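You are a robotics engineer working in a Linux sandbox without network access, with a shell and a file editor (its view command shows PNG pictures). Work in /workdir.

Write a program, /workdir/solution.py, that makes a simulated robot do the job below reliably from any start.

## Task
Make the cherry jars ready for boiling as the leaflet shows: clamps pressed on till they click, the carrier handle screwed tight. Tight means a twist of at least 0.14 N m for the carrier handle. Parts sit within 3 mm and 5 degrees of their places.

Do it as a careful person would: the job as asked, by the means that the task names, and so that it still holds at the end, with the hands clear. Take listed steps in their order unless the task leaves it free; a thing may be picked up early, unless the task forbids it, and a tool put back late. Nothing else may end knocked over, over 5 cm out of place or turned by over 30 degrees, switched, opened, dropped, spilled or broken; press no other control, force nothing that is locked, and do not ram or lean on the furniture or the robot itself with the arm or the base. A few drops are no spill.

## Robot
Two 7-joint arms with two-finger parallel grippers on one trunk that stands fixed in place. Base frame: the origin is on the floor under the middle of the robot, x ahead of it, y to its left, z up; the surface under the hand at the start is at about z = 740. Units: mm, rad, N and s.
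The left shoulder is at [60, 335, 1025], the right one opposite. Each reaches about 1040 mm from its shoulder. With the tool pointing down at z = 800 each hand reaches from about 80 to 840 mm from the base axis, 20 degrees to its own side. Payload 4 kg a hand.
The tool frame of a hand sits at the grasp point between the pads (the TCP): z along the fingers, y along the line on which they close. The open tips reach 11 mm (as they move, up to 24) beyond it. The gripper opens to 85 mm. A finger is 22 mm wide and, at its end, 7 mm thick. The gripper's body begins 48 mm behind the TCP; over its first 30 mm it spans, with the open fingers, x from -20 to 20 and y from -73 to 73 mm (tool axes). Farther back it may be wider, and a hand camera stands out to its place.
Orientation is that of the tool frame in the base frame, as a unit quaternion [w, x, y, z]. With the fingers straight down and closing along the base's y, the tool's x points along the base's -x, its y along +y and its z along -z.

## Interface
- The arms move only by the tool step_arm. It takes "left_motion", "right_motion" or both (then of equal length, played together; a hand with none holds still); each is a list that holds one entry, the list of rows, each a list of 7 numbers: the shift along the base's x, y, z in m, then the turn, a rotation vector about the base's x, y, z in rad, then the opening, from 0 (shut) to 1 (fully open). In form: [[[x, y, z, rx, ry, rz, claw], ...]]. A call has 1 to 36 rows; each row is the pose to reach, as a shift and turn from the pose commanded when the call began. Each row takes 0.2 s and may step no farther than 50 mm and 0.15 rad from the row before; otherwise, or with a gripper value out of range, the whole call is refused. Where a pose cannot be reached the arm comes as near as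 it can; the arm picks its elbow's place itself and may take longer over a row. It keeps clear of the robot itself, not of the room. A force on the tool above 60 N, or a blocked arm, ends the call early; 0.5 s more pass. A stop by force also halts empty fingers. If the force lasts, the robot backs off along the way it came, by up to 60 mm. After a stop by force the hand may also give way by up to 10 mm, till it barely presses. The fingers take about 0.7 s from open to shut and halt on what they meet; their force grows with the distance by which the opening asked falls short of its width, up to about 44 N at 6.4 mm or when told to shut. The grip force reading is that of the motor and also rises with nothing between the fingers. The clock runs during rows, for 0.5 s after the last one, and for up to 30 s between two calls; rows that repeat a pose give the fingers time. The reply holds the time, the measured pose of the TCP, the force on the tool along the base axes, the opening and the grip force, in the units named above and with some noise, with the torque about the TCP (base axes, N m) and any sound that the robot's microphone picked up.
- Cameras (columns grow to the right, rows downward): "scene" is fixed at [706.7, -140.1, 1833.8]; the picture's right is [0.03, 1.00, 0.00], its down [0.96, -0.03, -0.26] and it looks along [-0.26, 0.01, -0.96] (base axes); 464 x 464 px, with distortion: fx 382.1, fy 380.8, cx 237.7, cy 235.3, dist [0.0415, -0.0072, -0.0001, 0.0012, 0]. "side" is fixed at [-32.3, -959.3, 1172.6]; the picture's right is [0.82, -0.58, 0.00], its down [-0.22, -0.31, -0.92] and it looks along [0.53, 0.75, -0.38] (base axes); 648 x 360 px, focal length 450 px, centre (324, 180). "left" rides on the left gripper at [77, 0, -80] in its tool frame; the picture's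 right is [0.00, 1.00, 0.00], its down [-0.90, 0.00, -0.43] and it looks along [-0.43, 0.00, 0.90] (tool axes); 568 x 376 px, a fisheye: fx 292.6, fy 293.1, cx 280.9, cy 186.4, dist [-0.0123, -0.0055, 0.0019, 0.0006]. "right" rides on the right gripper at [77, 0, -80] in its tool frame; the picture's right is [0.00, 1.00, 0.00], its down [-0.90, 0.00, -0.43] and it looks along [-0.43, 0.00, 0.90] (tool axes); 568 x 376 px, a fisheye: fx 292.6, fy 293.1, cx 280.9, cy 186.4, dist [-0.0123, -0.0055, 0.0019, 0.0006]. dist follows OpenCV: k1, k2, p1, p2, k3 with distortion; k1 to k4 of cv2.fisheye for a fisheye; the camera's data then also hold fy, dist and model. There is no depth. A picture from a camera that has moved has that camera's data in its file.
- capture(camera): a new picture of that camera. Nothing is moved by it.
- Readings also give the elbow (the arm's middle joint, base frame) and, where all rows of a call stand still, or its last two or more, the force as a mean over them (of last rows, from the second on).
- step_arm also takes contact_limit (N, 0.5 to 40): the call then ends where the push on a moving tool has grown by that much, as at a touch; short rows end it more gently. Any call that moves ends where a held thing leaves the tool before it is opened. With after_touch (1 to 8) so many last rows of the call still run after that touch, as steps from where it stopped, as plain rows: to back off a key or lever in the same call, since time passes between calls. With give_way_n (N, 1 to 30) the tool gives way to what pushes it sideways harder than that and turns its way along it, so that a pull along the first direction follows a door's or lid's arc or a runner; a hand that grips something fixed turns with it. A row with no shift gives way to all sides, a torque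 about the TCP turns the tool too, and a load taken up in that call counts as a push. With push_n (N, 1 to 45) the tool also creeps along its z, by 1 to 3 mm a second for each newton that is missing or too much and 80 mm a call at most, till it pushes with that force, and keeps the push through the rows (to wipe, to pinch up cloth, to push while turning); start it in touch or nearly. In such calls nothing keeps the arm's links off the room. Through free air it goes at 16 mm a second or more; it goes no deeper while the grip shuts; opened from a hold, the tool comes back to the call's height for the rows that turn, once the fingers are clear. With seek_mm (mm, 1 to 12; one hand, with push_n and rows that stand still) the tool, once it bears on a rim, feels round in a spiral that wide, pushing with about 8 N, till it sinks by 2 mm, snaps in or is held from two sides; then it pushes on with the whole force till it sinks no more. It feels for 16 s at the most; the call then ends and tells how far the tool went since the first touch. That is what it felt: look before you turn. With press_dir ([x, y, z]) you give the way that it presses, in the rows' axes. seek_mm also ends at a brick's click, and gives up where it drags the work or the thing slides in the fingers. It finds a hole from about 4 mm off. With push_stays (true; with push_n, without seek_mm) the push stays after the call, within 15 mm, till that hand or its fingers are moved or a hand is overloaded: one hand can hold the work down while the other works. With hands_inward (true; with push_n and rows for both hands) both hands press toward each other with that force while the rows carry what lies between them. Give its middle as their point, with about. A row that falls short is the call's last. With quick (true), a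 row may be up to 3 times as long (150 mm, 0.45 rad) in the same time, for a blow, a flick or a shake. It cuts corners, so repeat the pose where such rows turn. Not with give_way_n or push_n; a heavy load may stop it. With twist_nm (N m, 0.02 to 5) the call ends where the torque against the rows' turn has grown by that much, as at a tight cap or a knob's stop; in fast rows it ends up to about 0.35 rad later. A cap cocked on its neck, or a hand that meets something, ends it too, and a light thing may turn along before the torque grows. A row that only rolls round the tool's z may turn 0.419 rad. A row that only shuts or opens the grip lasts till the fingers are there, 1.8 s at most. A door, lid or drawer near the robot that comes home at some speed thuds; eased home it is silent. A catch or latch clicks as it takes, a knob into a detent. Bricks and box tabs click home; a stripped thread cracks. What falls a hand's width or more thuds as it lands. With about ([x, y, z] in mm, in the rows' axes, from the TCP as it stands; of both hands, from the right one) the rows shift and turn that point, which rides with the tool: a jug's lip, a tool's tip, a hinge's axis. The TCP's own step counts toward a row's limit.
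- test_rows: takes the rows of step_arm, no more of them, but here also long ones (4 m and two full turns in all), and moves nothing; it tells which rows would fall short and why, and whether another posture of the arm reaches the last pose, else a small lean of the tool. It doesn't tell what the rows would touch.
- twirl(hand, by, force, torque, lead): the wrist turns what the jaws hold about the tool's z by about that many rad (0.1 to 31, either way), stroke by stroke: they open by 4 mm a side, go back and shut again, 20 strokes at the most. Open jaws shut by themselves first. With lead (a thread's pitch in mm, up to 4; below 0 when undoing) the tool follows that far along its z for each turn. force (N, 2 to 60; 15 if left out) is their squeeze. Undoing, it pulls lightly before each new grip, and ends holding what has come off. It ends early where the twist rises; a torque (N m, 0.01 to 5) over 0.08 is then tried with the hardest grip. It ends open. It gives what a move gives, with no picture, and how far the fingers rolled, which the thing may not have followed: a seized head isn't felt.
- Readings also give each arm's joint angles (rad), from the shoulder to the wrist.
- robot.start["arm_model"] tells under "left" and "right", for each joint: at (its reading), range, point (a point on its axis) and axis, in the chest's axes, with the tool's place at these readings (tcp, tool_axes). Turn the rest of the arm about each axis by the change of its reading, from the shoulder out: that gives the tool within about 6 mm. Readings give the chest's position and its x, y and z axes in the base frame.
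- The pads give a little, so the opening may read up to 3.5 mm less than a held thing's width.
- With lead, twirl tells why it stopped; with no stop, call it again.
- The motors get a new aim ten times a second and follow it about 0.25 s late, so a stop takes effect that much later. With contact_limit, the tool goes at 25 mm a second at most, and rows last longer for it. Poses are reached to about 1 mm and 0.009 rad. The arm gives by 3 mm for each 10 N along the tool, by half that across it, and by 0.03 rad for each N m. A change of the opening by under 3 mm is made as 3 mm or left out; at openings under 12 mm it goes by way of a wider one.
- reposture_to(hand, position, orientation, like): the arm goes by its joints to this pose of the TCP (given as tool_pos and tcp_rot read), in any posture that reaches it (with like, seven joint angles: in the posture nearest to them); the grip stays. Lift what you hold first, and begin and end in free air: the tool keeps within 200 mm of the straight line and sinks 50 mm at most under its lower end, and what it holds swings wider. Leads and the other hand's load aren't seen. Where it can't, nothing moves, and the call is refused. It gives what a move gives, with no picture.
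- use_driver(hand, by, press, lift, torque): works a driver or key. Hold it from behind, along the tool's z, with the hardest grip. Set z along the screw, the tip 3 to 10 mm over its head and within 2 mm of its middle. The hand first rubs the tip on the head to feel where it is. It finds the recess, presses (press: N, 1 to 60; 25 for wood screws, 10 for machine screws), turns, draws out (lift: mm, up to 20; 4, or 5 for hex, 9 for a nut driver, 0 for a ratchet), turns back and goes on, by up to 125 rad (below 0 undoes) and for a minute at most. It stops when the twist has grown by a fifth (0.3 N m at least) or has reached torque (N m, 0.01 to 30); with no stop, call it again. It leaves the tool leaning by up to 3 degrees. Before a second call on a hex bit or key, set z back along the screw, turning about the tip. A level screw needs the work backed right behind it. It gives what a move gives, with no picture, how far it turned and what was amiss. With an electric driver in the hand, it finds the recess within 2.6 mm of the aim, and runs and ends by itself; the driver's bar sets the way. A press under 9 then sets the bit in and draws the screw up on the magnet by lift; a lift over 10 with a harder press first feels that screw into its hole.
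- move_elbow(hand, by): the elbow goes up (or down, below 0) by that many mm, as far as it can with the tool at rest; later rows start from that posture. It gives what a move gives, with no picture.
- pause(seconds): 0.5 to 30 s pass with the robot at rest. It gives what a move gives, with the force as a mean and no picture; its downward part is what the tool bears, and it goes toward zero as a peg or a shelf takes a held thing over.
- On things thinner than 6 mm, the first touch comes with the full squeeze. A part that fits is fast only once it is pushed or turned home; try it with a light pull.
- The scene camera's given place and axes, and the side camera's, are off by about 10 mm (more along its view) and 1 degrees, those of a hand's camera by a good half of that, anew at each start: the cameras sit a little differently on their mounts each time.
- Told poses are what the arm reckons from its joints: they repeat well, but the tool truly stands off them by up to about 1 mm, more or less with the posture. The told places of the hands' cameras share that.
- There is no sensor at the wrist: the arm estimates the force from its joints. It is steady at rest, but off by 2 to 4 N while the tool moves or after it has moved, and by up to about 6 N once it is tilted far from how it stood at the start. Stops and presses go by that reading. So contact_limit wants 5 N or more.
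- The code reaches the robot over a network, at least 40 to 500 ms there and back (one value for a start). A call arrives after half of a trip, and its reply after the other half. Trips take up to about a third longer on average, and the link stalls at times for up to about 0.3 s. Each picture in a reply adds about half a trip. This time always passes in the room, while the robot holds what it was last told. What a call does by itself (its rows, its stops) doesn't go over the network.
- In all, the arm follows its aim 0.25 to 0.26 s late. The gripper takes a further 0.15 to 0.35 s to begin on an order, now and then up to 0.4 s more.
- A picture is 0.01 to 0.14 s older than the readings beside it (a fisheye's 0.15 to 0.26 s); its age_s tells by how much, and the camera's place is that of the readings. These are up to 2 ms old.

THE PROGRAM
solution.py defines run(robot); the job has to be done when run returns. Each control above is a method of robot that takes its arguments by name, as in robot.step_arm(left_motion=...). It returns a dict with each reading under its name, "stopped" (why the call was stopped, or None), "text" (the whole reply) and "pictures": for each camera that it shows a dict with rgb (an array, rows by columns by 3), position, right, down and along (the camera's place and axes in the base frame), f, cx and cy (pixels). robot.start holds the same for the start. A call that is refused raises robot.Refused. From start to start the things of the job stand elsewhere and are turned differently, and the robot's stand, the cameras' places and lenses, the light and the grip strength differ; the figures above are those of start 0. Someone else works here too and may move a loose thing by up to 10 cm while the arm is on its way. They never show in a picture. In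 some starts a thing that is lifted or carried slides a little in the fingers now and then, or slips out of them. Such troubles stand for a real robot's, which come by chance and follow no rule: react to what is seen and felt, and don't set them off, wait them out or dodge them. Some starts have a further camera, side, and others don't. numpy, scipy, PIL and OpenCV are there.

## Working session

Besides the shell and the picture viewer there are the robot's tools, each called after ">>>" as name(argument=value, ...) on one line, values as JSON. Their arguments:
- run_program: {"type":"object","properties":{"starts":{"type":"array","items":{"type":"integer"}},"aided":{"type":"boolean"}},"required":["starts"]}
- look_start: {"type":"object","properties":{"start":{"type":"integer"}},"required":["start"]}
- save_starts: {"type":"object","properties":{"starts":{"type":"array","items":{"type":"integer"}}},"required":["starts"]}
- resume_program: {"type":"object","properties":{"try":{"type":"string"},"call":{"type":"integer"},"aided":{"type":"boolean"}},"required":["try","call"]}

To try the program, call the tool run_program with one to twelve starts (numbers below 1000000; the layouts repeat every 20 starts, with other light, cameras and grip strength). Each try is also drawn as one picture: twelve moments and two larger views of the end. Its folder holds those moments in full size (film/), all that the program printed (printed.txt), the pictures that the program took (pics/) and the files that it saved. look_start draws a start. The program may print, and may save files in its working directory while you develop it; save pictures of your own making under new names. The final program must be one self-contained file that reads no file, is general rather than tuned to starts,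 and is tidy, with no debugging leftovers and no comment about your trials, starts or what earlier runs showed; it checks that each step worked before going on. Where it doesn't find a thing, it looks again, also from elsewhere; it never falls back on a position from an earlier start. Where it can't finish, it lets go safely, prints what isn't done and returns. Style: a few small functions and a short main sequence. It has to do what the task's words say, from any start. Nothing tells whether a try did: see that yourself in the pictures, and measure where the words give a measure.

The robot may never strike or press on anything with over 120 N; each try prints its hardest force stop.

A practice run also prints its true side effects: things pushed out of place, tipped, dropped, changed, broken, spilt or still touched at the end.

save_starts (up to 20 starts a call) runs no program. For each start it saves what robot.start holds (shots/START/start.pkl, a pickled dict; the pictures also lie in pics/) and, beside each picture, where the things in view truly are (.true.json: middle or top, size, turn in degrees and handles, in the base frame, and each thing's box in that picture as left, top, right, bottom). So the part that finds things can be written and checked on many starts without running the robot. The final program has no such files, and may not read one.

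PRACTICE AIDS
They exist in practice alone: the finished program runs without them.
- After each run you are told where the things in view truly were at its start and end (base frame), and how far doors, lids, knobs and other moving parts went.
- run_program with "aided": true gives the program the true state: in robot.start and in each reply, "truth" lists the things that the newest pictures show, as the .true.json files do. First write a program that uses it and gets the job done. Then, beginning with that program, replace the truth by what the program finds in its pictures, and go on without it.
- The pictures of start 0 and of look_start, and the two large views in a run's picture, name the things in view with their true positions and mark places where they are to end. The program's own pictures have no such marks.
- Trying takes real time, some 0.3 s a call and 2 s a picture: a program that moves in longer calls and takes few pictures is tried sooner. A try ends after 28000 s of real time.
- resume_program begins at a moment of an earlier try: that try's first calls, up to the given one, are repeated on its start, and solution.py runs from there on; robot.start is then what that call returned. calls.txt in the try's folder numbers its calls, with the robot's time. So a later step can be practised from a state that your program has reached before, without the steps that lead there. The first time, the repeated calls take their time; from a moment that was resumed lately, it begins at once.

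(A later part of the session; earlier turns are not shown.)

```bash
cd /workdir; cat src/c_view.py src/d_kinds.py
```

```text
# ---------------------------------------------------------------- pictures

def ramp(values, low, high):
    return np.clip((values - low) / (high - low), 0, 1)


def colours(rgb):
    """How well each pixel fits each named look, judged against the counter's wood."""
    logs = np.log(cv2.GaussianBlur(rgb, (0, 0), 0.8) + 8)
    red, green, blue = np.moveaxis(logs, -1, 0)
    woody = (red - blue > 0.25) & (abs(red - green - 0.22) < 0.17) & (green > blue + 0.1) & (green > 4.3)
    usual = np.median(logs[woody], axis=0) if woody.sum() > 2000 else np.float32([5.2, 5.0, 4.7])
    red, green, blue = np.moveaxis(logs - usual, -1, 0)
    cool, pale = green - red, blue - green
    clipped = (rgb[..., 0] > 248) & (rgb[..., 2] < 225)
    cool[clipped] = np.minimum(cool[clipped], 0)
    wood = ramp(np.hypot(cool, pale), 0.18, 0.1) * ramp(green, -1.0, -0.7)
    grey = ramp(pale, 0.1, 0.2) * ramp(abs(cool - 0.2), 0.22, 0.12)
    lines = [cv2.morphologyEx(image, cv2.MORPH_TOPHAT, np.ones((7, 7))) for image in (0.5 * blue, cool + pale)]
    return {"wood": wood, "other": 1 - wood, "grey": grey, "dark": ramp(green, -0.35, -0.65),
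            "pit": ramp(cv2.morphologyEx(green, cv2.MORPH_BLACKHAT, np.ones((41, 41))), 0.3, 0.55),
            "green": np.maximum(ramp(cool, 0.22, 0.3), 0.8 * grey * ramp(green, -0.1, 0.1)),
            "red": np.maximum(ramp(cool, -0.13, -0.25), 0.7 * grey * ramp(cool, 0.24, 0.18)),
            "glint": cv2.dilate(ramp(np.maximum(*lines), 0.05, 0.12), np.ones((3, 3)))}


def edge_field(rgb):
    """The edges' strength and doubled direction per pixel, each edge scaled to its own contrast."""
    smooth = cv2.GaussianBlur(np.sqrt(rgb / rgb.mean()), (0, 0), 0.9)
    dx, dy = cv2.Scharr(smooth, -1, 1, 0) / 32, cv2.Scharr(smooth, -1, 0, 1) / 32
    peak = cv2.blur(cv2.dilate((dx * dx + dy * dy).sum(-1), np.ones((3, 3))), (3, 3))
    return np.dstack([(dx * dx - dy * dy).sum(-1), (2 * dx * dy).sum(-1)]) / (peak[..., None] + 0.012 ** 2)


def read(image, u, v):
    """The image's values at these tables of columns and rows."""
    return np.concatenate([cv2.remap(image, u[i:i + 30000], v[i:i + 30000], cv2.INTER_LINEAR)
                           for i in range(0, len(u), 30000)])


class View:
    """A picture from a hand's camera, with the fingers blanked out unless they are asked for."""

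    def __init__(self, arm, picture=None, fingers=False):
        self.lens = picture or arm.robot.capture(camera=arm.side)["pictures"][arm.side]
        self.arm, self.tool = arm, arm.pose
        self.told = arm.pose @ CAMERA
        self.told[:3, :3] = np.column_stack([self.lens[axis] for axis in ("right", "down", "along")])
        rgb = self.lens["rgb"].astype(np.float32)
        clear = self.unhidden(rgb.shape[:2], [] if fingers else finger_blocks(arm.width))
        self.colours = {name: fit * clear for name, fit in colours(rgb).items()}
        self.edges = edge_field(rgb) * clear[..., None]
        self.soft_edges = [cv2.GaussianBlur(self.edges, (0, 0), blur) * (1 + blur / 2) for blur in (3, 1.2)]

    @property
    def eye(self):
        return (self.told @ self.arm.mount)[:3, 3]

    def pixels(self, poses, points):
        """Columns and rows of the points, for each pose."""
        precision = np.float32 if poses.ndim > 2 else float
        relative = (inv(self.told @ self.arm.mount) @ poses).astype(precision)
        points = np.column_stack([points, np.ones(len(points))]).astype(precision).T
        x, y, z = (relative[..., axis, :] @ points for axis in range(3))
        off = np.sqrt(x * x + y * y) + 1e-6
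        angle = np.arctan2(off, z)
        scale = angle * np.polyval(np.float32([*self.lens["dist"][::-1], 1]), angle * angle) / off
        return x * scale * self.lens["f"] + self.lens["cx"], y * scale * self.lens["fy"] + self.lens["cy"]

    def unhidden(self, size, blocks):
        """1 inside the lens' circle, except on these blocks of the hand."""
        mask = np.zeros(size, np.float32)
        cv2.circle(mask, (round(self.lens["cx"]), round(self.lens["cy"])), round(1.02 * self.lens["f"]), 1, -1)
        for corners in blocks:
            outline = np.column_stack(self.pixels(self.tool, corners))
            cv2.fillConvexPoly(mask, cv2.convexHull(outline.round().astype(np.int32)), 0)
        return mask

    def share(self, colour, poses, points):
        """For each pose, the share of the points that have this look."""
        return read(self.colours[colour], *self.pixels(poses.reshape(-1, 4, 4), points)).mean(-1)

    def match(self, outline, poses, edges):
        """For each pose, how well the outline's strokes lie along the edges, from 0 to 1."""
        (u, v), (u2, v2) = self.pixels(poses, outline.mean(1)), self.pixels(poses, outline[:, 1])
        du, dv, field = u2 - u, v2 - v, read(edges, u, v)
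        along = field[..., 0] * (dv * dv - du * du) - field[..., 1] * 2 * du * dv
        return (along / (du * du + dv * dv + 1e-9)).mean(-1)

    def fit(self, outline, guess, spread, pivot, marks=(), doubt=0.01):
        """The pose near the guess that suits the picture best, and its match.

        The spread is the leeway in shifts along and turns about the pivot's axes.
        """
        spread, dice = np.array(spread, float), np.random.default_rng(0)
        mean, scatter, held = np.zeros(6), np.eye(6), inv(pivot) @ guess
        for edges in 2 * self.soft_edges[:1] + 3 * self.soft_edges[1:] + 4 * [self.edges]:
            tries = dice.multivariate_normal(mean, scatter, 70 * np.count_nonzero(spread)) * (spread > 0)
            poses = pivot @ nudge(tries * spread) @ held
            matches = self.match(outline, poses, edges) + sum(self.share(c, poses, at) for c, at in marks)
            best = tries[np.argsort(doubt * (tries ** 2).sum(1) - matches)[:len(tries) // 14]]
            mean, scatter = best.mean(0), 0.15 * scatter + 1.2 * np.cov(best.T)
        pose = pivot @ nudge(mean * spread) @ held
        return pose, self.match(outline, pose[None], self.edges)[0]


def strokes(*lines, length=3.0):
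    """Polylines, cut into short strokes: the form in which outlines are matched."""
    out = []
    for line in lines:
        line = np.array(line, float)
        for a, b in zip(line, line[1:]):
            ends = np.linspace(a, b, max(round(norm(b - a) / length), 1) + 1)
            out += zip(ends, ends[1:])
    return np.array(out)


def arc(radius, z, start=0, end=360, count=None):
    """Points on a level circle about the z axis."""
    angle = np.radians(np.linspace(start, end, count or max(round(radius * (end - start) / 200), 8) + 1))
    return np.column_stack([radius * np.cos(angle), radius * np.sin(angle), np.full(len(angle), z)])


def spots(radius, z, count):
    return arc(radius, z, count=count + 1)[1:]



# ------------------------------------------------------------------- parts

@dataclass(eq=False)
class Kind:
    """A kind of part, in its own frame: upright, with the origin in the middle of its foot."""
    name: str
    turns: int          # how many turns about its z axis leave it the same
    solids: list        # (half length, half width, corner radius, bottom, top)
    outline: np.ndarray = None                  # of a round part: as seen from its +x side
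    marks: list = None                          # (colour, points): its core, what is round that, and more
    rests: np.ndarray = field(default_factory=lambda: shift()[None])    # how it lies, from a spot on the counter
    grasps: list = ()                           # (tool pose, width)
    top: np.ndarray = field(default_factory=lambda: np.zeros((0, 2, 3)))    # more outline, when it stands
    least: float = 0.2  # the least match that counts as seeing it

    def alike(self, poses):
        """The same poses, in all turns that make no difference."""
        return every(poses, turn("z", np.arange(self.turns) * 360 / self.turns))

    def seen_from(self, eye, pose):
        """The outline that the part shows to the eye."""
        side = heading(apply(inv(pose), [eye])[0])
        outline = np.vstack([self.outline, self.top]) if upright(pose) else self.outline
        return apply(turn("z", side if self.turns == ROUND else 180 * (self.turns == 2 and side < 0)), outline)


@dataclass(eq=False)
class Part:
    kind: Kind
    pose: np.ndarray
    fitted: bool = False
    drawn: bool = False


@dataclass(eq=False)
class Find:
    kind: Kind
    pose: np.ndarray
    score: float
    eye: np.ndarray


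def both_sides(*lines):
    return [np.array(line) * [1, side, 1] for line in lines for side in (1, -1)]


def clamp_profile(out):
    """The clamp's sheet as seen edge on, moved outward by so much."""
    leg = np.array([(34.5 + out, 7, 1), (31.75 + out, 7, 5), (31.75 + out, 7, 24 + out)])
    loop = np.array([(10.3 + out, 7, 25), (10.3 + out, 7, 36.5 + out)])
    return [np.vstack([half, half[::-1] * [-1, 1, 1]]) for half in (leg, loop)]


def handle_profile(out):
    """The sides of the handle's shaft and knob, moved outward by so much."""
    return both_sides([(0, 9 + out, 0), (0, 9 + out, 100)], [(0, 16.5 + out, 104), (0, 16.5 + out, 123)])


def cylinder(radius, bottom, top):
    return radius, radius, radius, bottom, top


def grasps(width, tips, yaws=(0,), rolls=(0, 180)):
    """Grasps that put the finger tips at (x, y, z) with a lean, in these turns of the part and of the wrist."""
    return [(turn("z", yaw) @ shift(*tip) @ pointing(0, lean) @ turn("z", roll) @ shift(z=-tip_reach(width)), width)
            for *tip, lean in tips for yaw in yaws for roll in rolls]


ROUND = 24
FARTHEST = 890.0
FINGERS = strokes(*both_sides([(10.6, 49.6, -26), (10.6, 49.6, 8), (10.6, 44.4, 8), (10.6, 44.4, -26)],
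                              [(6.4, 42.4, 10.2), (-8.2, 42.4, 10.2)], [(-10.2, 42.4, 8), (-10.2, 42.4, -26)]), length=2)
HOLES = every(turn("z", [30, 150, 270]), turn("z", [0, 9, -9, 0, 18, -18]) @ shift([45, 65, 65, 87, 87, 87], 0, 10))
HOLE = strokes(arc(4.15, 0))

CARRIER = Kind("carrier", 3, [cylinder(105, 0, 28)], apply(HOLES, HOLE.reshape(-1, 3)).reshape(-1, 2, 3),
               [("grey", np.vstack([spots(100, 10, 12), spots(20, 10, 4)])), ("wood", spots(118, 10, 16)),
                ("pit", HOLES[:, :3, 3])], least=0.03)
JAR = Kind("jar", ROUND, [cylinder(30, 0, 83)], strokes(arc(30, 75.3), arc(21.5, 71), arc(26.5, 0, -60, 60)),
           [("red", np.vstack([spots(19, 71, 8), spots(8, 71, 3)])), ("wood", spots(38, 75, 12))],
           grasps=grasps(59, [(0, 0, 56, 0), (4.9, 0, 56.6, 15), (9.5, 0, 58.5, 30)]))
RING = Kind("ring", 1, [cylinder(29, 0, 2)],
            strokes(arc(29.2, 1, 12, 348), arc(23.3, 1), [(30, 5, 1), (38.2, 5, 1), (38.2, -5, 1), (30, -5, 1)]),
            [("red", spots(26, 1, 12)), ("wood", spots(55, -10, 12)), ("red", [(32, 0, 1), (35, 2, 1), (35, -2, 1)]),
             ("wood", spots(14, 0, 6))],
            shift(z=[22]), grasps(10, [(42, 0, -8, 0), (44, 0, -8, 12), (46.5, 0, -7, 24), (42.5, 0, -7, -12)], rolls=[0]))
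LID = Kind("lid", ROUND, [cylinder(29, 0, 11)], strokes(arc(27.5, 11, 90, 270), arc(28.75, 0, -90, 90)),
           [("green", np.vstack([spots(25, 8, 12), spots(10, 11, 3)])), ("wood", spots(37, 6, 12))],
           grasps=grasps(58, [(0, 0, 2.1, 0), (0, 0, 3.8, 12)]))
CLAMP = Kind("clamp", 2, [(36, 7, 0, 0, 25), (11, 7, 0, 24, 37)], strokes(*clamp_profile(1), *clamp_profile(-1)),
             [("glint", [(0, 7, 24)]), ("wood", spots(22, 0, 12)[:, [0, 2, 1]] * [2, 1, 1.4] + [0, -7, 24]),
              ("glint", strokes(*clamp_profile(0), length=8).mean(1))],
             np.array([shift(y=24, z=7) @ turn("x", 90)]),
             grasps(22, [(0, 0, 25.5, 0), (1, 0, 27, 15), (-2.3, 0, 30.8, 45), (1.5, 0, 36.5, 70), (5.3, 0, 36.8, 90),
                         (1.5, 0, 41.5, 110)], [-90])
             + grasps(14.5, [(5.3, 0, 30, 90)], [-90], (90, 270)) + grasps(14.5, [(1.5, 0, 30, 90)], [-110, -70], (90, 270)),
             strokes(*[[(x * a, 7, z), (x * a, -7, z), (x * b, -7, z)] for x in (1, -1)
                       for a, b, z in ((33, 11, 24.3), (11, 0, 37))]))
HANDLE = Kind("handle", ROUND, [cylinder(9, 0, 104), cylinder(16.5, 104, 128)],
              strokes(*handle_profile(0), arc(9, 0, -90, 90), arc(16.5, 104, -90, 90), arc(14, 128, -90, 90)),
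              [("dark", spots(11, 0, 8)[:, [2, 0, 1]] + [0, 0, 116]),
               ("wood", spots(30, 0, 12)[:, [2, 0, 1]] + [0, 0, 116]), ("grey", [(0, 0, z) for z in range(6, 100, 12)]),
               ("other", strokes(*handle_profile(-2), length=12).mean(1)),
               ("wood", strokes(*handle_profile(3), length=12).mean(1))],
              np.array([shift(z=17.5) @ turn("y", -85.7) @ shift(z=-116)]),
              grasps(33, [(0, 0, 107, 0), (-7.8, 0, 108.1, -45)]) + grasps(18, [(-7.5, 0, z, -86) for z in (12, 70)])
              + grasps(33, [(-7, 0, 113, -86)], [-22, 22]))
THERMOMETER = Kind("thermometer", ROUND, [cylinder(4, 0, 52), cylinder(9, 52, 106)],
                   strokes(arc(6, 106), arc(9, 103, 90, 270), arc(9, 95, -80, 80), *both_sides([(0, 9, 54), (0, 9, 100)])),
                   [("red", spots(6, 103, 6)), ("wood", spots(17, 100, 12)), ("grey", [(0, 0, 56), (0, 0, 66)])],
                   shift(z=[5]), grasps(18, [(0, 0, 76, 0), (4, 0, 76, 15)]))
BLOCK = Kind("block", 1, [(65, 30, 0, 0, 35)],
             strokes(arc(10.25, 35) + [35, 0, 0], [(65, 30, 35), (-65, 30, 35), (-65, -30, 35), (65, -30, 35), (65, 30, 35)]),
             [("pit", spots(7, 35, 6) + [35, 0, 0]), ("wood", spots(16, 35, 12) + [35, 0, 0]),
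              ("other", [(-40, 0, 35), (-40, 0, 70)])], shift([-35]))
RAILS = Kind("rails", 1, [(42, 45, 0, -22, 0)])
NEEDED = [CARRIER, BLOCK, HANDLE] + 3 * [JAR, RING, LID, CLAMP]


def upright(pose):
    return pose[2, 2] > 0.7


def clearance(points, parts):
    """Each point's distance from the nearest of these parts."""
    nearest = np.full(points.shape[:-1], 999.0)
    for part in parts:
        x, y, z = np.moveaxis(apply(inv(part.pose), points), -1, 0)
        for length, width, corner, bottom, top in part.kind.solids:
            aside = np.hypot(np.maximum(abs(x) - length + corner, 0), np.maximum(abs(y) - width + corner, 0)) - corner
            nearest = np.minimum(nearest, np.hypot(np.maximum(aside, 0), z - np.clip(z, bottom, top)))
    return nearest


def likeness(view, marks, poses):
    """For each pose, how well the colours there agree with the marks."""
    return np.prod([view.share(colour, poses, points) for colour, points in marks], axis=0) ** (1 / len(marks))


def locate(view, kind, guess, leeway=3.0):
    """The pose of a part that rests near the guess, and how well its outline matches there."""
    turning = leeway * (kind.turns < ROUND or not upright(guess))
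    pivot = shift(*apply(guess, kind.outline.mean((0, 1))[None])[0])
    return view.fit(kind.seen_from(view.eye, guess), guess, [leeway, leeway, 0, 0, 0, turning], pivot, kind.marks[2:])


def sighting(view, kind, guess, leeway):
    """Like locate, but the colour of the part's core counts in the score."""
    pose, match = locate(view, kind, guess, leeway)
    return pose, match * (1 + likeness(view, kind.marks[:1], pose)[0]) / 2


def search(view, kind, middle, radius):
    """The parts of this kind that the view may show near this place."""
    steps = np.arange(-radius, radius + 1, 3.0)
    grid = shift(middle[0] + steps[:, None], middle[1] + steps, TABLE).reshape(-1, 4, 4)
    found = []
    for rest in kind.rests:
        core, around = (view.share(colour, grid, apply(rest, points)) for colour, points in kind.marks[:2])
        likely = np.argsort(-core * around)[:min(800, 1 + np.sum((core > 0.55) & (around > 0.4)))]
        poses = every(grid[likely], turn("z", np.arange(0, 360 / kind.turns if upright(rest) else 360, 4)) @ rest)
        alike = likeness(view, kind.marks, poses)
        poses = poses[np.argsort(-alike)[:min(3000, np.sum(alike > 0.55))]]
        if len(poses):
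            promise = likeness(view, kind.marks, poses) + 0.5 * view.match(kind.outline, poses, view.soft_edges[0])
            poses = poses[np.argsort(-promise)]
        while len(poses) and len(found) < 5:
            pose, match = locate(view, kind, poses[0])
            found.append(Find(kind, pose, match * likeness(view, kind.marks, poses[0])[0] ** 3, view.eye))
            poses = poses[gap(poses @ inv(rest), poses[0] @ inv(rest)) > 30]
    return found


def pick_out(finds, wanted, known):
    """The wanted parts among the finds: the best attested first, and none in line with a known part."""
    def attested(find):
        others = [f for f in finds if f.kind is find.kind and norm(f.eye - find.eye) > 50]
        return find.score + 0.9 * max([f.score for f in others if gap(f.pose, find.pose) < 12], default=0)

    parts, wanted = [], list(wanted)
    for find in sorted(finds, key=attested, reverse=True):
        core = apply(find.pose, find.kind.marks[0][1]).mean(0)
        sight = np.linspace(find.eye, find.eye + (core - find.eye) * (find.eye[2] - TABLE) / (find.eye[2] - core[2]), 100)
        free = clearance(sight, [p for p in known + parts if p.kind is not BLOCK]).min() > 3
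        if find.kind in wanted and attested(find) > 0.15 and core[0] < FARTHEST and free:
            parts.append(Part(find.kind, find.pose)); parts[-1].sc=attested(find)
            wanted.remove(find.kind)
    return parts
```

```bash
cd /workdir; cat src/e_bench.py src/f_job.py
```

```text
# ---------------------------------------------------------------- planning

SPARE = 17.0            # how much wider than a part the fingers open
HOVER = 50.0            # how far over a grasp the hand stops to look
REGRASP = 6.0           # the cost of setting a part down on the way


@dataclass
class Seat:
    """A place for a part: its pose on a base part, and how deep it goes in."""
    base: Part
    offset: np.ndarray
    depth: float

    @property
    def pose(self):
        return self.base.pose @ self.offset


def effort(arm, tools, width, obstacles):
    """How awkward or cramped it is for the hand to stand at these poses; infinite where it cannot."""
    cost = np.maximum(arm.strain(tools), arm.strain(shift(z=HOVER) @ tools)) + 2 * np.hypot(*tools[:, :2, 2].T)
    cost[tools[:, 2, 2] > -0.65] = np.inf
    open_to = np.isfinite(cost)
    centres, radii = hand_balls(width + SPARE)
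    centres = apply(tools[open_to], centres)
    room = (clearance(centres, obstacles) - radii).min(1)
    back = (centres[..., 0] + radii - 0.5 * (centres[..., 2] - TABLE)).max(1) - np.maximum(tools[open_to, 0, 3] + 30, 670)
    cost[open_to] += np.where(room < 2, np.inf, np.maximum(14 - room, 0) / 3) + np.maximum(back, 0) / 8
    return cost


def holds(arm, kind, poses, obstacles):
    """By pose and grasp: the least effort of holding the part there, and the part's turn that gives it."""
    if len(poses) == 1:
        obstacles = [part for part in obstacles if gap(part.pose, poses[0]) > 25]
    turned = (kind.alike(poses) if upright(poses[0]) else poses).reshape(len(poses), -1, 4, 4)
    costs = np.stack([effort(arm, every(turned, grasp), width, obstacles).reshape(len(poses), -1)
                      for grasp, width in kind.grasps], -1)
    return costs.min(1), turned[np.arange(len(poses))[:, None], costs.argmin(1)]


def finishing(arm, kind, pose, obstacles):
    """Like holds, for a part's final place: only grasps from above will do, and a screw wants a plumb one."""
    costs, turned = holds(arm, kind, pose[None], obstacles)
    steep = np.array([-grasp[2, 2] for grasp, _ in kind.grasps])
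    return np.where(steep > 0.7, costs, np.inf), turned


def stopovers(kind, others):
    """Sets of poses in which the part could be set down on the free middle of the counter."""
    front = min(part.pose[0, 3] for part in others)
    places = shift(np.arange(front + 45, front + 310, 33)[:, None], np.arange(-450, 200, 35), TABLE).reshape(-1, 4, 4)
    places = places[clearance(places[:, :3, 3] + [0, 0, 8], others) > (80 if kind is HANDLE else 55)]
    if kind in (JAR, LID):
        return [places]
    turned = every(places, turn("z", np.arange(0, 360, 30)))
    if kind is CLAMP:
        return [turned @ kind.rests[0], turned]
    return [turned @ kind.rests[0] @ shift(z=52)] if kind is HANDLE else []


def next_carry(arms, part, goal, stops, others):
    """The first carry on the easiest way to the goal: arm, grasp, the part's turn for it, and where it goes."""
    kind, count = part.kind, len(part.kind.grasps)
    rows = [[holds(arm, kind, poses, others) for arm in arms] for poses in [part.pose[None]] + stops if len(poses)]
    last = finishing(arms[0], kind, goal, others)
    rows.append([last] + (len(arms) - 1) * [(last[0] + np.inf, last[1])])
    costs, poses = (np.vstack([np.hstack([cell[i] for cell in row]) for row in rows]) for i in (0, 1))
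    costs += (gap(poses, part.pose) + gap(poses, goal)) / 800
    left = np.append(np.full(len(costs) - 1, np.inf), 0)
    for _ in range(3):
        onward = (costs + left[:, None])[1:].min(0)
        left[:-1] = (costs + onward).min(1)[:-1] + REGRASP
    hold = (costs[0] + onward).argmin()
    if np.isinf(left[0]):
        raise Setback(f"there is no way to take the {kind.name} to its place")
    return arms[hold // count], kind.grasps[hold % count], poses[0, hold], poses[1 + (costs[:, hold] + left)[1:].argmin(), hold]


# ----------------------------------------------------------------- the job

LOOKOUTS = {"left": [(440, 190), (590, 160), (500, -60)],
            "right": [(400, -560), (600, -490), (440, -330), (670, -230), (480, -40)]}
FEELERS = [(0, 0, 0), *spots(1.1, 0, 5), *spots(2.3, 0, 7)]


class Lost(Setback):
    """A part is not where it was."""


@dataclass
class Load:
    """A part in a hand: how it is held, and where it came from."""
    part: Part
    grasp: np.ndarray
    width: float
    origin: np.ndarray


class Bench:
    """The two arms and what is known of the parts."""

    def __init__(self, robot):
        self.robot, self.parts = robot, []
        self.right, self.left = self.arms = Arm(robot, "right"), Arm(robot, "left")

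    def the(self, kind):
        return next(part for part in self.parts if part.kind is kind)

    def without(self, part):
        return [other for other in self.parts if other is not part]

    def go(self, arm, goal, opening=None, hang=30.0):
        """Park the other arm and travel to the goal, with what hangs below the hand clear of all parts."""
        for other in self.arms:
            if other is not arm and gap(other.pose, other.rest) > 20:
                other.travel(other.rest, other.rest[2, 3])
        way = np.linspace(arm.pose[:2, 3], goal[:2, 3], 20)
        tops = [apply(part.pose, [(0, 0, 0), (0, 0, part.kind.solids[-1][4])])[:, 2].max()
                for part in self.without(arm.load and arm.load.part) if norm(way - part.pose[:2, 3], axis=1).min() < 180]
        arm.travel(goal, max(tops + [TABLE + 40]) + 25 + hang, opening)

    def go_over(self, arms, part, offset, yaw):
        """Bring one of these hands to where its camera looks down on the part, and return it."""
        yaws, leans = (a.ravel() for a in np.meshgrid(np.arange(0, 360, 10), np.arange(-30, 41, 10)))
        tools = shift(*part.pose[:3, 3]) @ pointing(yaws, leans) @ shift(*offset)
        costs = np.array([effort(arm, tools, 70, self.parts) + abs(wrap(yaws - yaw)) / 30 for arm in arms])
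        if np.isinf(costs).all():
            raise Lost(f"the {part.kind.name} is out of sight")
        arm = arms[costs.min(1).argmin()]
        self.go(arm, tools[costs.min(0).argmin()], FULL_OPENING, 60)
        return arm

    def survey(self, wanted, known):
        """Look the counter over with both hands until the wanted parts are found."""
        finds = []
        for aside, height in ((0, 1030), (45, 1000), (-45, 1000)):
            for arm in (self.left, self.right):
                for x, y in LOOKOUTS[arm.side]:
                    self.go(arm, shift(x - abs(aside), y + aside, height) @ pointing(90 * arm.sign, -10), FULL_OPENING, 150)
                    if not arm.aligned:
                        self.align_camera(arm)
                    view = View(arm)
                    finds += [find for kind in set(wanted) for find in search(view, kind, view.eye, 330)]
            parts = pick_out(finds, wanted, known)
            if len(parts) == len(wanted):
                return parts
        raise Setback("not all parts can be found")

    def take_stock(self):
        self.parts = self.survey(NEEDED, [])
        self.parts += [Part(RAILS, part.pose) for part in self.parts if part.kind is RING]
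        self.parts.append(Part(THERMOMETER, self.the(BLOCK).pose @ shift(-40, 0, 5)))

    def align_camera(self, arm):
        """Find how the camera sits on its mount from where it sees the fingers."""
        view = View(arm, fingers=True)
        seen, match = view.fit(FINGERS, view.tool, [6, 6, 6, 0, 0, 0], view.tool, doubt=0)
        if match > 0.45:
            arm.mount, arm.aligned = inv(view.told) @ view.tool @ inv(seen) @ view.told, True

    def sight_holes(self, carrier, offset, yaw):
        """A view of the carrier, the holes that are clear in it, and their pixels."""
        view = self.look(self.go_over([self.right], carrier, offset, yaw), carrier, 5)
        holes, matches = map(np.array, zip(*[view.fit(HOLE, hole, [1, 1, 0, 0, 0, 0], hole) for hole in carrier.pose @ HOLES]))
        return view, HOLES[matches > 0.55, :3, 3], np.array(view.pixels(shift(), holes[matches > 0.55, :3, 3]))

    def calibrate(self):
        """Refine the right camera's mount and the carrier's pose from its holes, seen from all round."""
        arm, carrier = self.right, self.the(CARRIER)
        sights = [self.sight_holes(carrier, offset, yaw) for offset, yaw in
                  (((-10, 100, -150), -60), ((60, 0, -210), -130), ((-10, -100, -150), -220), ((0, 0, -130), -300))]
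        mount, pose, lens = arm.mount, carrier.pose, inv(sights[0][0].tool) @ sights[0][0].told

        def misses(change):
            arm.mount = inv(lens) @ nudge(change[:6]) @ lens @ mount
            carrier.pose = pose @ shift(*change[6:8]) @ turn("z", change[8])
            pixels = [(view.pixels(carrier.pose, holes) - seen).ravel() for view, holes, seen in sights]
            return np.concatenate(pixels + [5 * change[:3]])

        best = least_squares(misses, np.zeros(9), loss="soft_l1", f_scale=0.5).x
        if np.percentile(abs(misses(best)), 85) > 0.7:
            arm.mount, carrier.pose = mount, pose
            raise Setback("the views of the carrier do not agree")

    def look(self, arm, part, leeway=3.0, view=None):
        """Bring the part's pose up to date from a picture; what is fitted to the carrier goes with it."""
        view, kind = view or View(arm), part.kind
        pose, score = sighting(view, kind, part.pose, leeway)
        if kind is not CARRIER or score < 0.2:
            others = [p for p in self.without(part) if not (kind is CARRIER and p.fitted)]
            for found in pick_out(search(view, kind, part.pose[:2, 3], 160), [kind], others):
                alike = kind.alike(found.pose) if upright(found.pose) else found.pose[None]
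                elsewhere, better = sighting(view, kind, alike[(alike[:, :3, 0] @ part.pose[:3, 0]).argmax()], leeway)
                if better > 1.15 * score:
                    pose, score = elsewhere, better
        if score < kind.least:
            raise Lost(f"the {kind.name} is not where it was")
        for other in self.parts:
            if kind is CARRIER and other.fitted:
                other.pose = pose @ inv(part.pose) @ other.pose
        part.pose = pose
        return view

    def find_again(self, part):
        """Look for a part from above where it was last, then all over the counter."""
        try:
            self.look(self.go_over(self.arms, part, (0, 0, -170), 180), part)
        except Lost:
            others = [p for p in self.without(part) if not (part.kind is CARRIER and p.fitted)]
            part.pose = self.survey([part.kind], others)[0].pose

    def draw_out(self, ring, grasp):
        """Hook a ring with shut fingers and slide it along its rails till its tab is past their ends."""
        arm = self.right
        hook = shift(z=-4) @ pointing(0, np.degrees(np.arcsin(grasp[0, 2])) / 2) @ shift(z=-tip_reach(0))
        arm.move(ring.pose @ shift(z=20) @ hook, opening=0)
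        if arm.move(ring.pose @ hook, step=5, contact_limit=6):
            raise Setback("the fingers do not get into the ring")
        arm.move(ring.pose @ shift(26) @ hook, ring.pose @ shift(23) @ hook, step=4)
        ring.pose, ring.drawn = ring.pose @ shift(14), True
        arm.lift(30)

    def take(self, arm, part, grasp, width):
        """Grip the part; False if it turns out to lie elsewhere, which calls for a new plan."""
        planned = part.pose
        self.go(arm, shift(z=HOVER) @ part.pose @ grasp, width + SPARE)
        self.look(arm, part)
        if gap(part.pose, planned) > 10 or part.pose[:3, 2] @ planned[:3, 2] < 0.97:
            return False
        if part.kind is RING and not part.drawn:
            self.draw_out(part, grasp)
            return False
        planned = part.pose
        arm.move(shift(z=32) @ part.pose @ grasp)
        self.look(arm, part, 1.5)
        if gap(part.pose, planned) > 3:
            return False
        if arm.move(part.pose @ grasp, step=5, contact_limit=6):
            raise Setback(f"the fingers met something on their way to the {part.kind.name}")
        arm.move(opening=0)
        if abs(arm.width - width) > 4:
            raise Setback(f"the fingers did not close on the {part.kind.name}")
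        arm.load = Load(part, grasp, width, part.pose)
        return True

    def set_down(self, arm, seat):
        """Carry the load to the seat and lower it in, feeling round if it catches on a rim."""
        part, grasp = arm.load.part, arm.load.grasp
        hang = max((pose @ grasp)[2, 3] - pose[2, 3] for pose in (part.pose, seat.pose))
        self.go(arm, shift(z=seat.depth + 20) @ seat.pose @ grasp, hang=hang + 10)
        view = View(arm)
        if seat.base.kind:
            self.look(arm, self.the(CARRIER), 1.5, view)
        guess = view.tool @ inv(grasp)
        held, _ = view.fit(part.kind.seen_from(view.eye, guess), guess, [2, 0.7, 2, 1, 3, 1], view.tool)
        for feeler in FEELERS:
            tool = shift(*feeler) @ seat.pose @ inv(held) @ view.tool
            arm.move(shift(z=seat.depth + 4) @ tool)
            arm.move(shift(z=-1.5) @ tool, step=2.5, contact_limit=5)
            if arm.pose[2, 3] < tool[2, 3] + 3:
                part.pose = seat.pose
                return
            arm.move(shift(z=seat.depth + 4) @ tool)
        raise Setback(f"the {part.kind.name} does not go into its place")

    def release(self, arm):
        width, arm.load = arm.width, None
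        arm.move(opening=min(width + SPARE, FULL_OPENING))
        arm.lift(HOVER)

    def let_go(self):
        """Put back what a hand still holds, note where a part left a hand, and get the hands clear."""
        for arm in self.arms:
            if arm.load and abs(arm.width - arm.load.width) < 4 and "left the tool" not in str(arm.reply["stopped"]):
                with suppress(Setback):
                    self.set_down(arm, Seat(Part(None, arm.load.origin), shift(), 30))
            elif arm.load:
                part = arm.load.part
                part.pose = shift(*(arm.pose @ inv(arm.load.grasp))[:2, 3], arm.load.origin[2, 3]) @ shift(*-part.pose[:3, 3]) @ part.pose
            if gap(arm.pose, arm.rest) > 20:
                self.release(arm)

    def bring(self, part, seat):
        """Take the part to its seat, setting it down on the way as needed; ends with it still held."""
        for _ in range(9):
            others = self.without(part)
            arm, grasp, part.pose, pose = next_carry(self.arms, part, seat.pose, stopovers(part.kind, others), others)
            if not self.take(arm, part, *grasp):
                continue
            if gap(pose, seat.pose) < 1:
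                return self.set_down(arm, Seat(seat.base, inv(seat.base.pose) @ pose, seat.depth))
            self.set_down(arm, Seat(Part(None, pose), shift(), 5))
            self.release(arm)
        raise Setback(f"the {part.kind.name} did not get to its place")

    def press_home(self):
        """Push the held clamp down until it clicks."""
        arm = self.right
        arm.move(rest=12, push_n=35, press_dir=[0, 0, -1])
        arm.aim = arm.pose
        if "heard" not in arm.reply["text"]:
            raise Setback("the clamp did not click")

    def screw_tight(self, handle):
        """Take the handle on the stud by its knob, from straight above, and turn it till it is tight."""
        arm = self.right
        self.release(arm)
        self.look(arm, handle)
        tools = every(HANDLE.alike(handle.pose), HANDLE.grasps[0][0])
        tool = tools[(effort(arm, tools, 33, []) + abs(arm.posture(tools)[3] - 180) / 100).argmin()]
        self.go(arm, shift(z=30) @ tool)
        self.look(arm, handle)
        arm.move(tool, step=5, contact_limit=6)
        for _ in range(5):
            arm.note(self.robot.twirl(hand="right", by=12, force=25, torque=0.2, lead=1.5))
            if arm.reply["stopped"]:
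                break
        if "torque asked" not in str(arm.reply["stopped"]):
            raise Setback(f"the handle did not come tight: {arm.reply['stopped']}")

    def check(self, part, seat):
        """See that the part, now let go, sits in its seat."""
        view = self.look(self.right, self.the(CARRIER), 1.5)
        spread = [2, 2, 2, 3, 3, 2] if part.kind is RING else [2, 2, 0, 0, 0, 2 * (part.kind is CLAMP)]
        part.pose, match = view.fit(part.kind.seen_from(view.eye, seat.pose), seat.pose, spread, seat.pose)
        off = inv(seat.pose) @ part.pose
        if part.kind in (JAR, RING, LID) and (match < part.kind.least or norm(off[:3, 3]) > 3 or off[2, 2] < np.cos(np.radians(4))):
            raise Setback(f"the {part.kind.name} does not sit in its place")

    def fit(self, part, seat):
        """Bring the part to its seat, fasten it there and check it."""
        self.bring(part, seat)
        if part.kind is CLAMP:
            self.press_home()
        if part.kind is HANDLE:
            self.screw_tight(part)
        self.release(self.right)
        self.check(part, seat)
        part.fitted = True

    def persist(self, part, step, *details):
        """Do a step on a part; after a setback let go, find the part again and begin the step anew."""
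        for _ in range(4):
            try:
                return step(*details)
            except Setback as setback:
                print(f"Trying again, as {setback}.")
                self.let_go()
                self.find_again(part)
        step(*details)


def assembly(carrier, jars):
    """The leaflet's steps, as (kind, seat); jars are the jars in the three cups."""
    for angle in (90, 210, 330):
        yield JAR, Seat(carrier, turn("z", angle) @ shift(64, 0, 10) @ turn("z", -angle), 18)
    for jar, tab in zip(jars, (90, -90, -90)):
        yield RING, Seat(jar, shift(z=76) @ turn("z", tab), 7)
    for jar in jars:
        yield LID, Seat(jar, shift(z=78), 6)
    for jar in jars:
        yield CLAMP, Seat(jar, shift(z=68), 22)
    yield HANDLE, Seat(carrier, shift(z=19), 7)
    yield THERMOMETER, Seat(carrier, shift(z=90), 52)


def handiest_turn(arm, carrier):
    """Of the carrier's three like turns, the one in which the hand reaches all seats most easily."""
    def cost(pose):
        base, jars, total = Part(CARRIER, pose), [], 0
        for kind, seat in assembly(base, jars):
            total += min(finishing(arm, kind, seat.pose, [])[0].min(), 100)
            if kind is JAR:
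                jars.append(Part(JAR, seat.pose))
        return total

    return min(CARRIER.alike(carrier.pose), key=cost)


def run(robot):
    bench, jars = Bench(robot), []
    bench.take_stock()
    carrier = bench.the(CARRIER)
    bench.persist(carrier, bench.calibrate)
    carrier.pose = handiest_turn(bench.right, carrier)
    for kind, seat in assembly(carrier, jars):
        part = min((p for p in bench.parts if p.kind is kind and not p.fitted), key=lambda p: gap(p.pose, seat.pose))
        bench.persist(part, bench.fit, part, seat)
        if kind is JAR:
            jars.append(part)
    bench.right.lift(40)
```

```bash
cd /workdir; cat debug.py; cat lg.sh; cat show.py
```

```text
# ---- DEBUG ----
import pickle as _pk, time as _tm, traceback as _tb
cv2.setNumThreads(1)
_D = dict(n=0, t=0, truth=None, log=open('dbg.txt', 'w'))
def _say(*a):
    print('%4.0f' % _D['t'], *a, file=_D['log'], flush=True)
def _f(p): return '(%.1f %.1f %.1f y%.0f t%.0f)' % (*p[:3, 3], heading(p[:3, 0]), np.degrees(np.arccos(min(abs(p[2, 2]), 1))))
_vi = View.__init__
def _vinit(self, arm, picture=None, fingers=False):
    r = arm.robot.capture(camera=arm.side); _vi(self, arm, r['pictures'][arm.side], fingers)
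    _D['n'] += 1; self.n = _D['n']; _D['truth'] = r.get('truth')
    pic = dict(self.lens); pic['rgb'] = cv2.imencode('.png', pic['rgb'])[1]
    _pk.dump(dict(side=arm.side, pic=pic, pose=arm.pose, width=arm.width, mount=arm.mount, truth=r.get('truth'), load=arm.load and arm.load.part.kind.name), open('v%03d.pkl' % self.n, 'wb'))
View.__init__ = _vinit
_vf = View.fit
def _vfit(self, outline, guess, spread, pivot, *a, **k):
    import sys
    p, m = _vf(self, outline, guess, spread, pivot, *a, **k)
    fr = sys._getframe(1); who = fr.f_code.co_name; L = fr.f_locals
    if who == 'locate': who = fr.f_back.f_code.co_name
    if who == 'sighting':
        who = 'look'
        if fr.f_back.f_back.f_locals.get('alike') is not None and gap(p, _D['last']) < 3: return p, m
        _D['last'] = p
    if who not in ('search', '<listcomp>', 'sight_holes'):
        kind = L.get('kind') or getattr(L.get('part'), 'kind', None); name = kind.name if kind else '-'
        d = inv(pivot) @ p @ inv(guess) @ pivot
        _say('  v%d' % self.n, who, name, _f(p), 'm%.2f' % m, 'd', d[:3, 3].round(1), Rotation.from_matrix(d[:3, :3]).as_rotvec(degrees=True).round(1))
        _pk.dump(dict(n=self.n, who=who, kind=name, guess=guess, pose=p, match=m, outline=outline), open('fits.pkl', 'ab'))
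    return p, m
View.fit = _vfit
_an = Arm.note
def _note(self, reply):
    _an(self, reply); _D['t'] = reply['time']
    heard = [l for l in reply['text'].split('\n') if 'heard' in l]
    if reply.get('stopped') or heard: _say('   !', self.side, _f(self.pose), 'w%.1f' % self.width, np.round(reply[self.side + '_force']), str(reply['stopped'])[:70], *heard)
Arm.note = _note
_am = Arm.move
def _move(self, *goals, **k):
    try: return _am(self, *goals, **k)
    finally:
        g = self.within_reach(goals[-1]) if goals else self.pose
        q = np.degrees(self.reply[self.side + '_joint angles']).round()
        ang = np.degrees(Rotation.from_matrix((inv(g) @ self.pose)[:3, :3]).magnitude())
        if not self.reply['stopped'] and (norm(g[:3, 3] - self.pose[:3, 3]) > 2.5 or ang > 2) and 'contact_limit' not in k or abs(q[4]) > 120 or q[5] < 0:
            _say('   short', self.side, _f(g), _f(self.pose), 'ang%.0f' % ang, q, np.round(self.posture(g)), [l for l in self.reply['text'].split('\n') if not l.startswith(('left_', 'right_', 'time', 'chest'))])
Arm.move = _move
_ps = Setback.__init__
def _sinit(self, *a): _ps(self, *a); _say('SETBACK', *a)
Setback.__init__ = _sinit
def _truth(name):
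    return [t for t in _D['truth'] or [] if name in t['name']]
def _wrap(name):
    fn = getattr(Bench, name)
    def w(self, *a, **k):
        _say(name, *[x.side if isinstance(x, Arm) else x.kind.name + _f(x.pose) if isinstance(x, Part) else x.name if isinstance(x, Kind) else 'seat' + _f(x.pose) if isinstance(x, Seat) else '' for x in a])
        r = fn(self, *a, **k)
        if name in ('take', 'set_down'): _say('  ->', r, _f(a[0].pose), 'w%.1f' % a[0].width)
        if name == 'survey':
            for p in r: _say('  ', p.kind.name, _f(p.pose), '%.2f' % p.sc)
        return r
    setattr(Bench, name, w)
for _n in ('survey', 'calibrate', 'take', 'set_down', 'fit', 'press_home', 'screw_tight', 'draw_out', 'let_go', 'find_again'):
    if hasattr(Bench, _n): _wrap(_n)
_run = run
def run(robot):
    try: _run(robot)
    except Exception as e:
        _say(_tb.format_exc()); print('FAILED', repr(e)[:150])
    _say('cpu', _tm.process_time())
#!/bin/bash
# lg.sh run_start from to
grep -v "^ *File\|^    [a-z^~ ]*[a-z^~].*[^0-9]$X" /dev/null; grep -E '^ *[0-9]+ |^<run|Error' /workdir/runs/${1/_/_start}/dbg.txt | awk -v a=${2:-0} -v b=${3:-99999} '($1+0>=a && $1+0<=b) || $1+0==0' | cut -c1-140
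from dev import *
import sys
def load(run,n):
    l=pickle.load(open(f'/workdir/runs/{run}/v{n:03d}.pkl','rb')); l['pic']['rgb']=cv2.imdecode(l['pic']['rgb'],1)
    v=mkview(l,l['mount'],l['width']); v.l=l; v.n=n; return v
def fits(run):
    out=[]; f=open(f'/workdir/runs/{run}/fits.pkl','rb')
    try:
        while 1: out.append(pickle.load(f))
    except EOFError: return out
def picture(run,n,F=None,sc=1.0):
    v=load(run,n); im=cv2.resize(v.rgb,None,fx=sc,fy=sc); t=f'{run[4:]} v{n}'
    for f in F or fits(run):
        if f['n']==n:
            u,w=v.pixels(f['pose'],f['outline'].mean(1)); t+=' %s %.2f'%(f['kind'],f['match'])
            for a,b in zip(u,w): cv2.circle(im,(int(round((a+.5)*sc-.5)),int(round((b+.5)*sc-.5))),0 if sc<1.3 else 1,(0,255,255),-1)
    return label(im,t)
if __name__=='__main__':
    ims=[]
    for a in sys.argv[1:]:
        run,ns=a.split(':'); run=run.replace('_','_start')
        ims+=[picture(run,int(n)) for n in ns.split(',')]
    sheet(ims,3)
```

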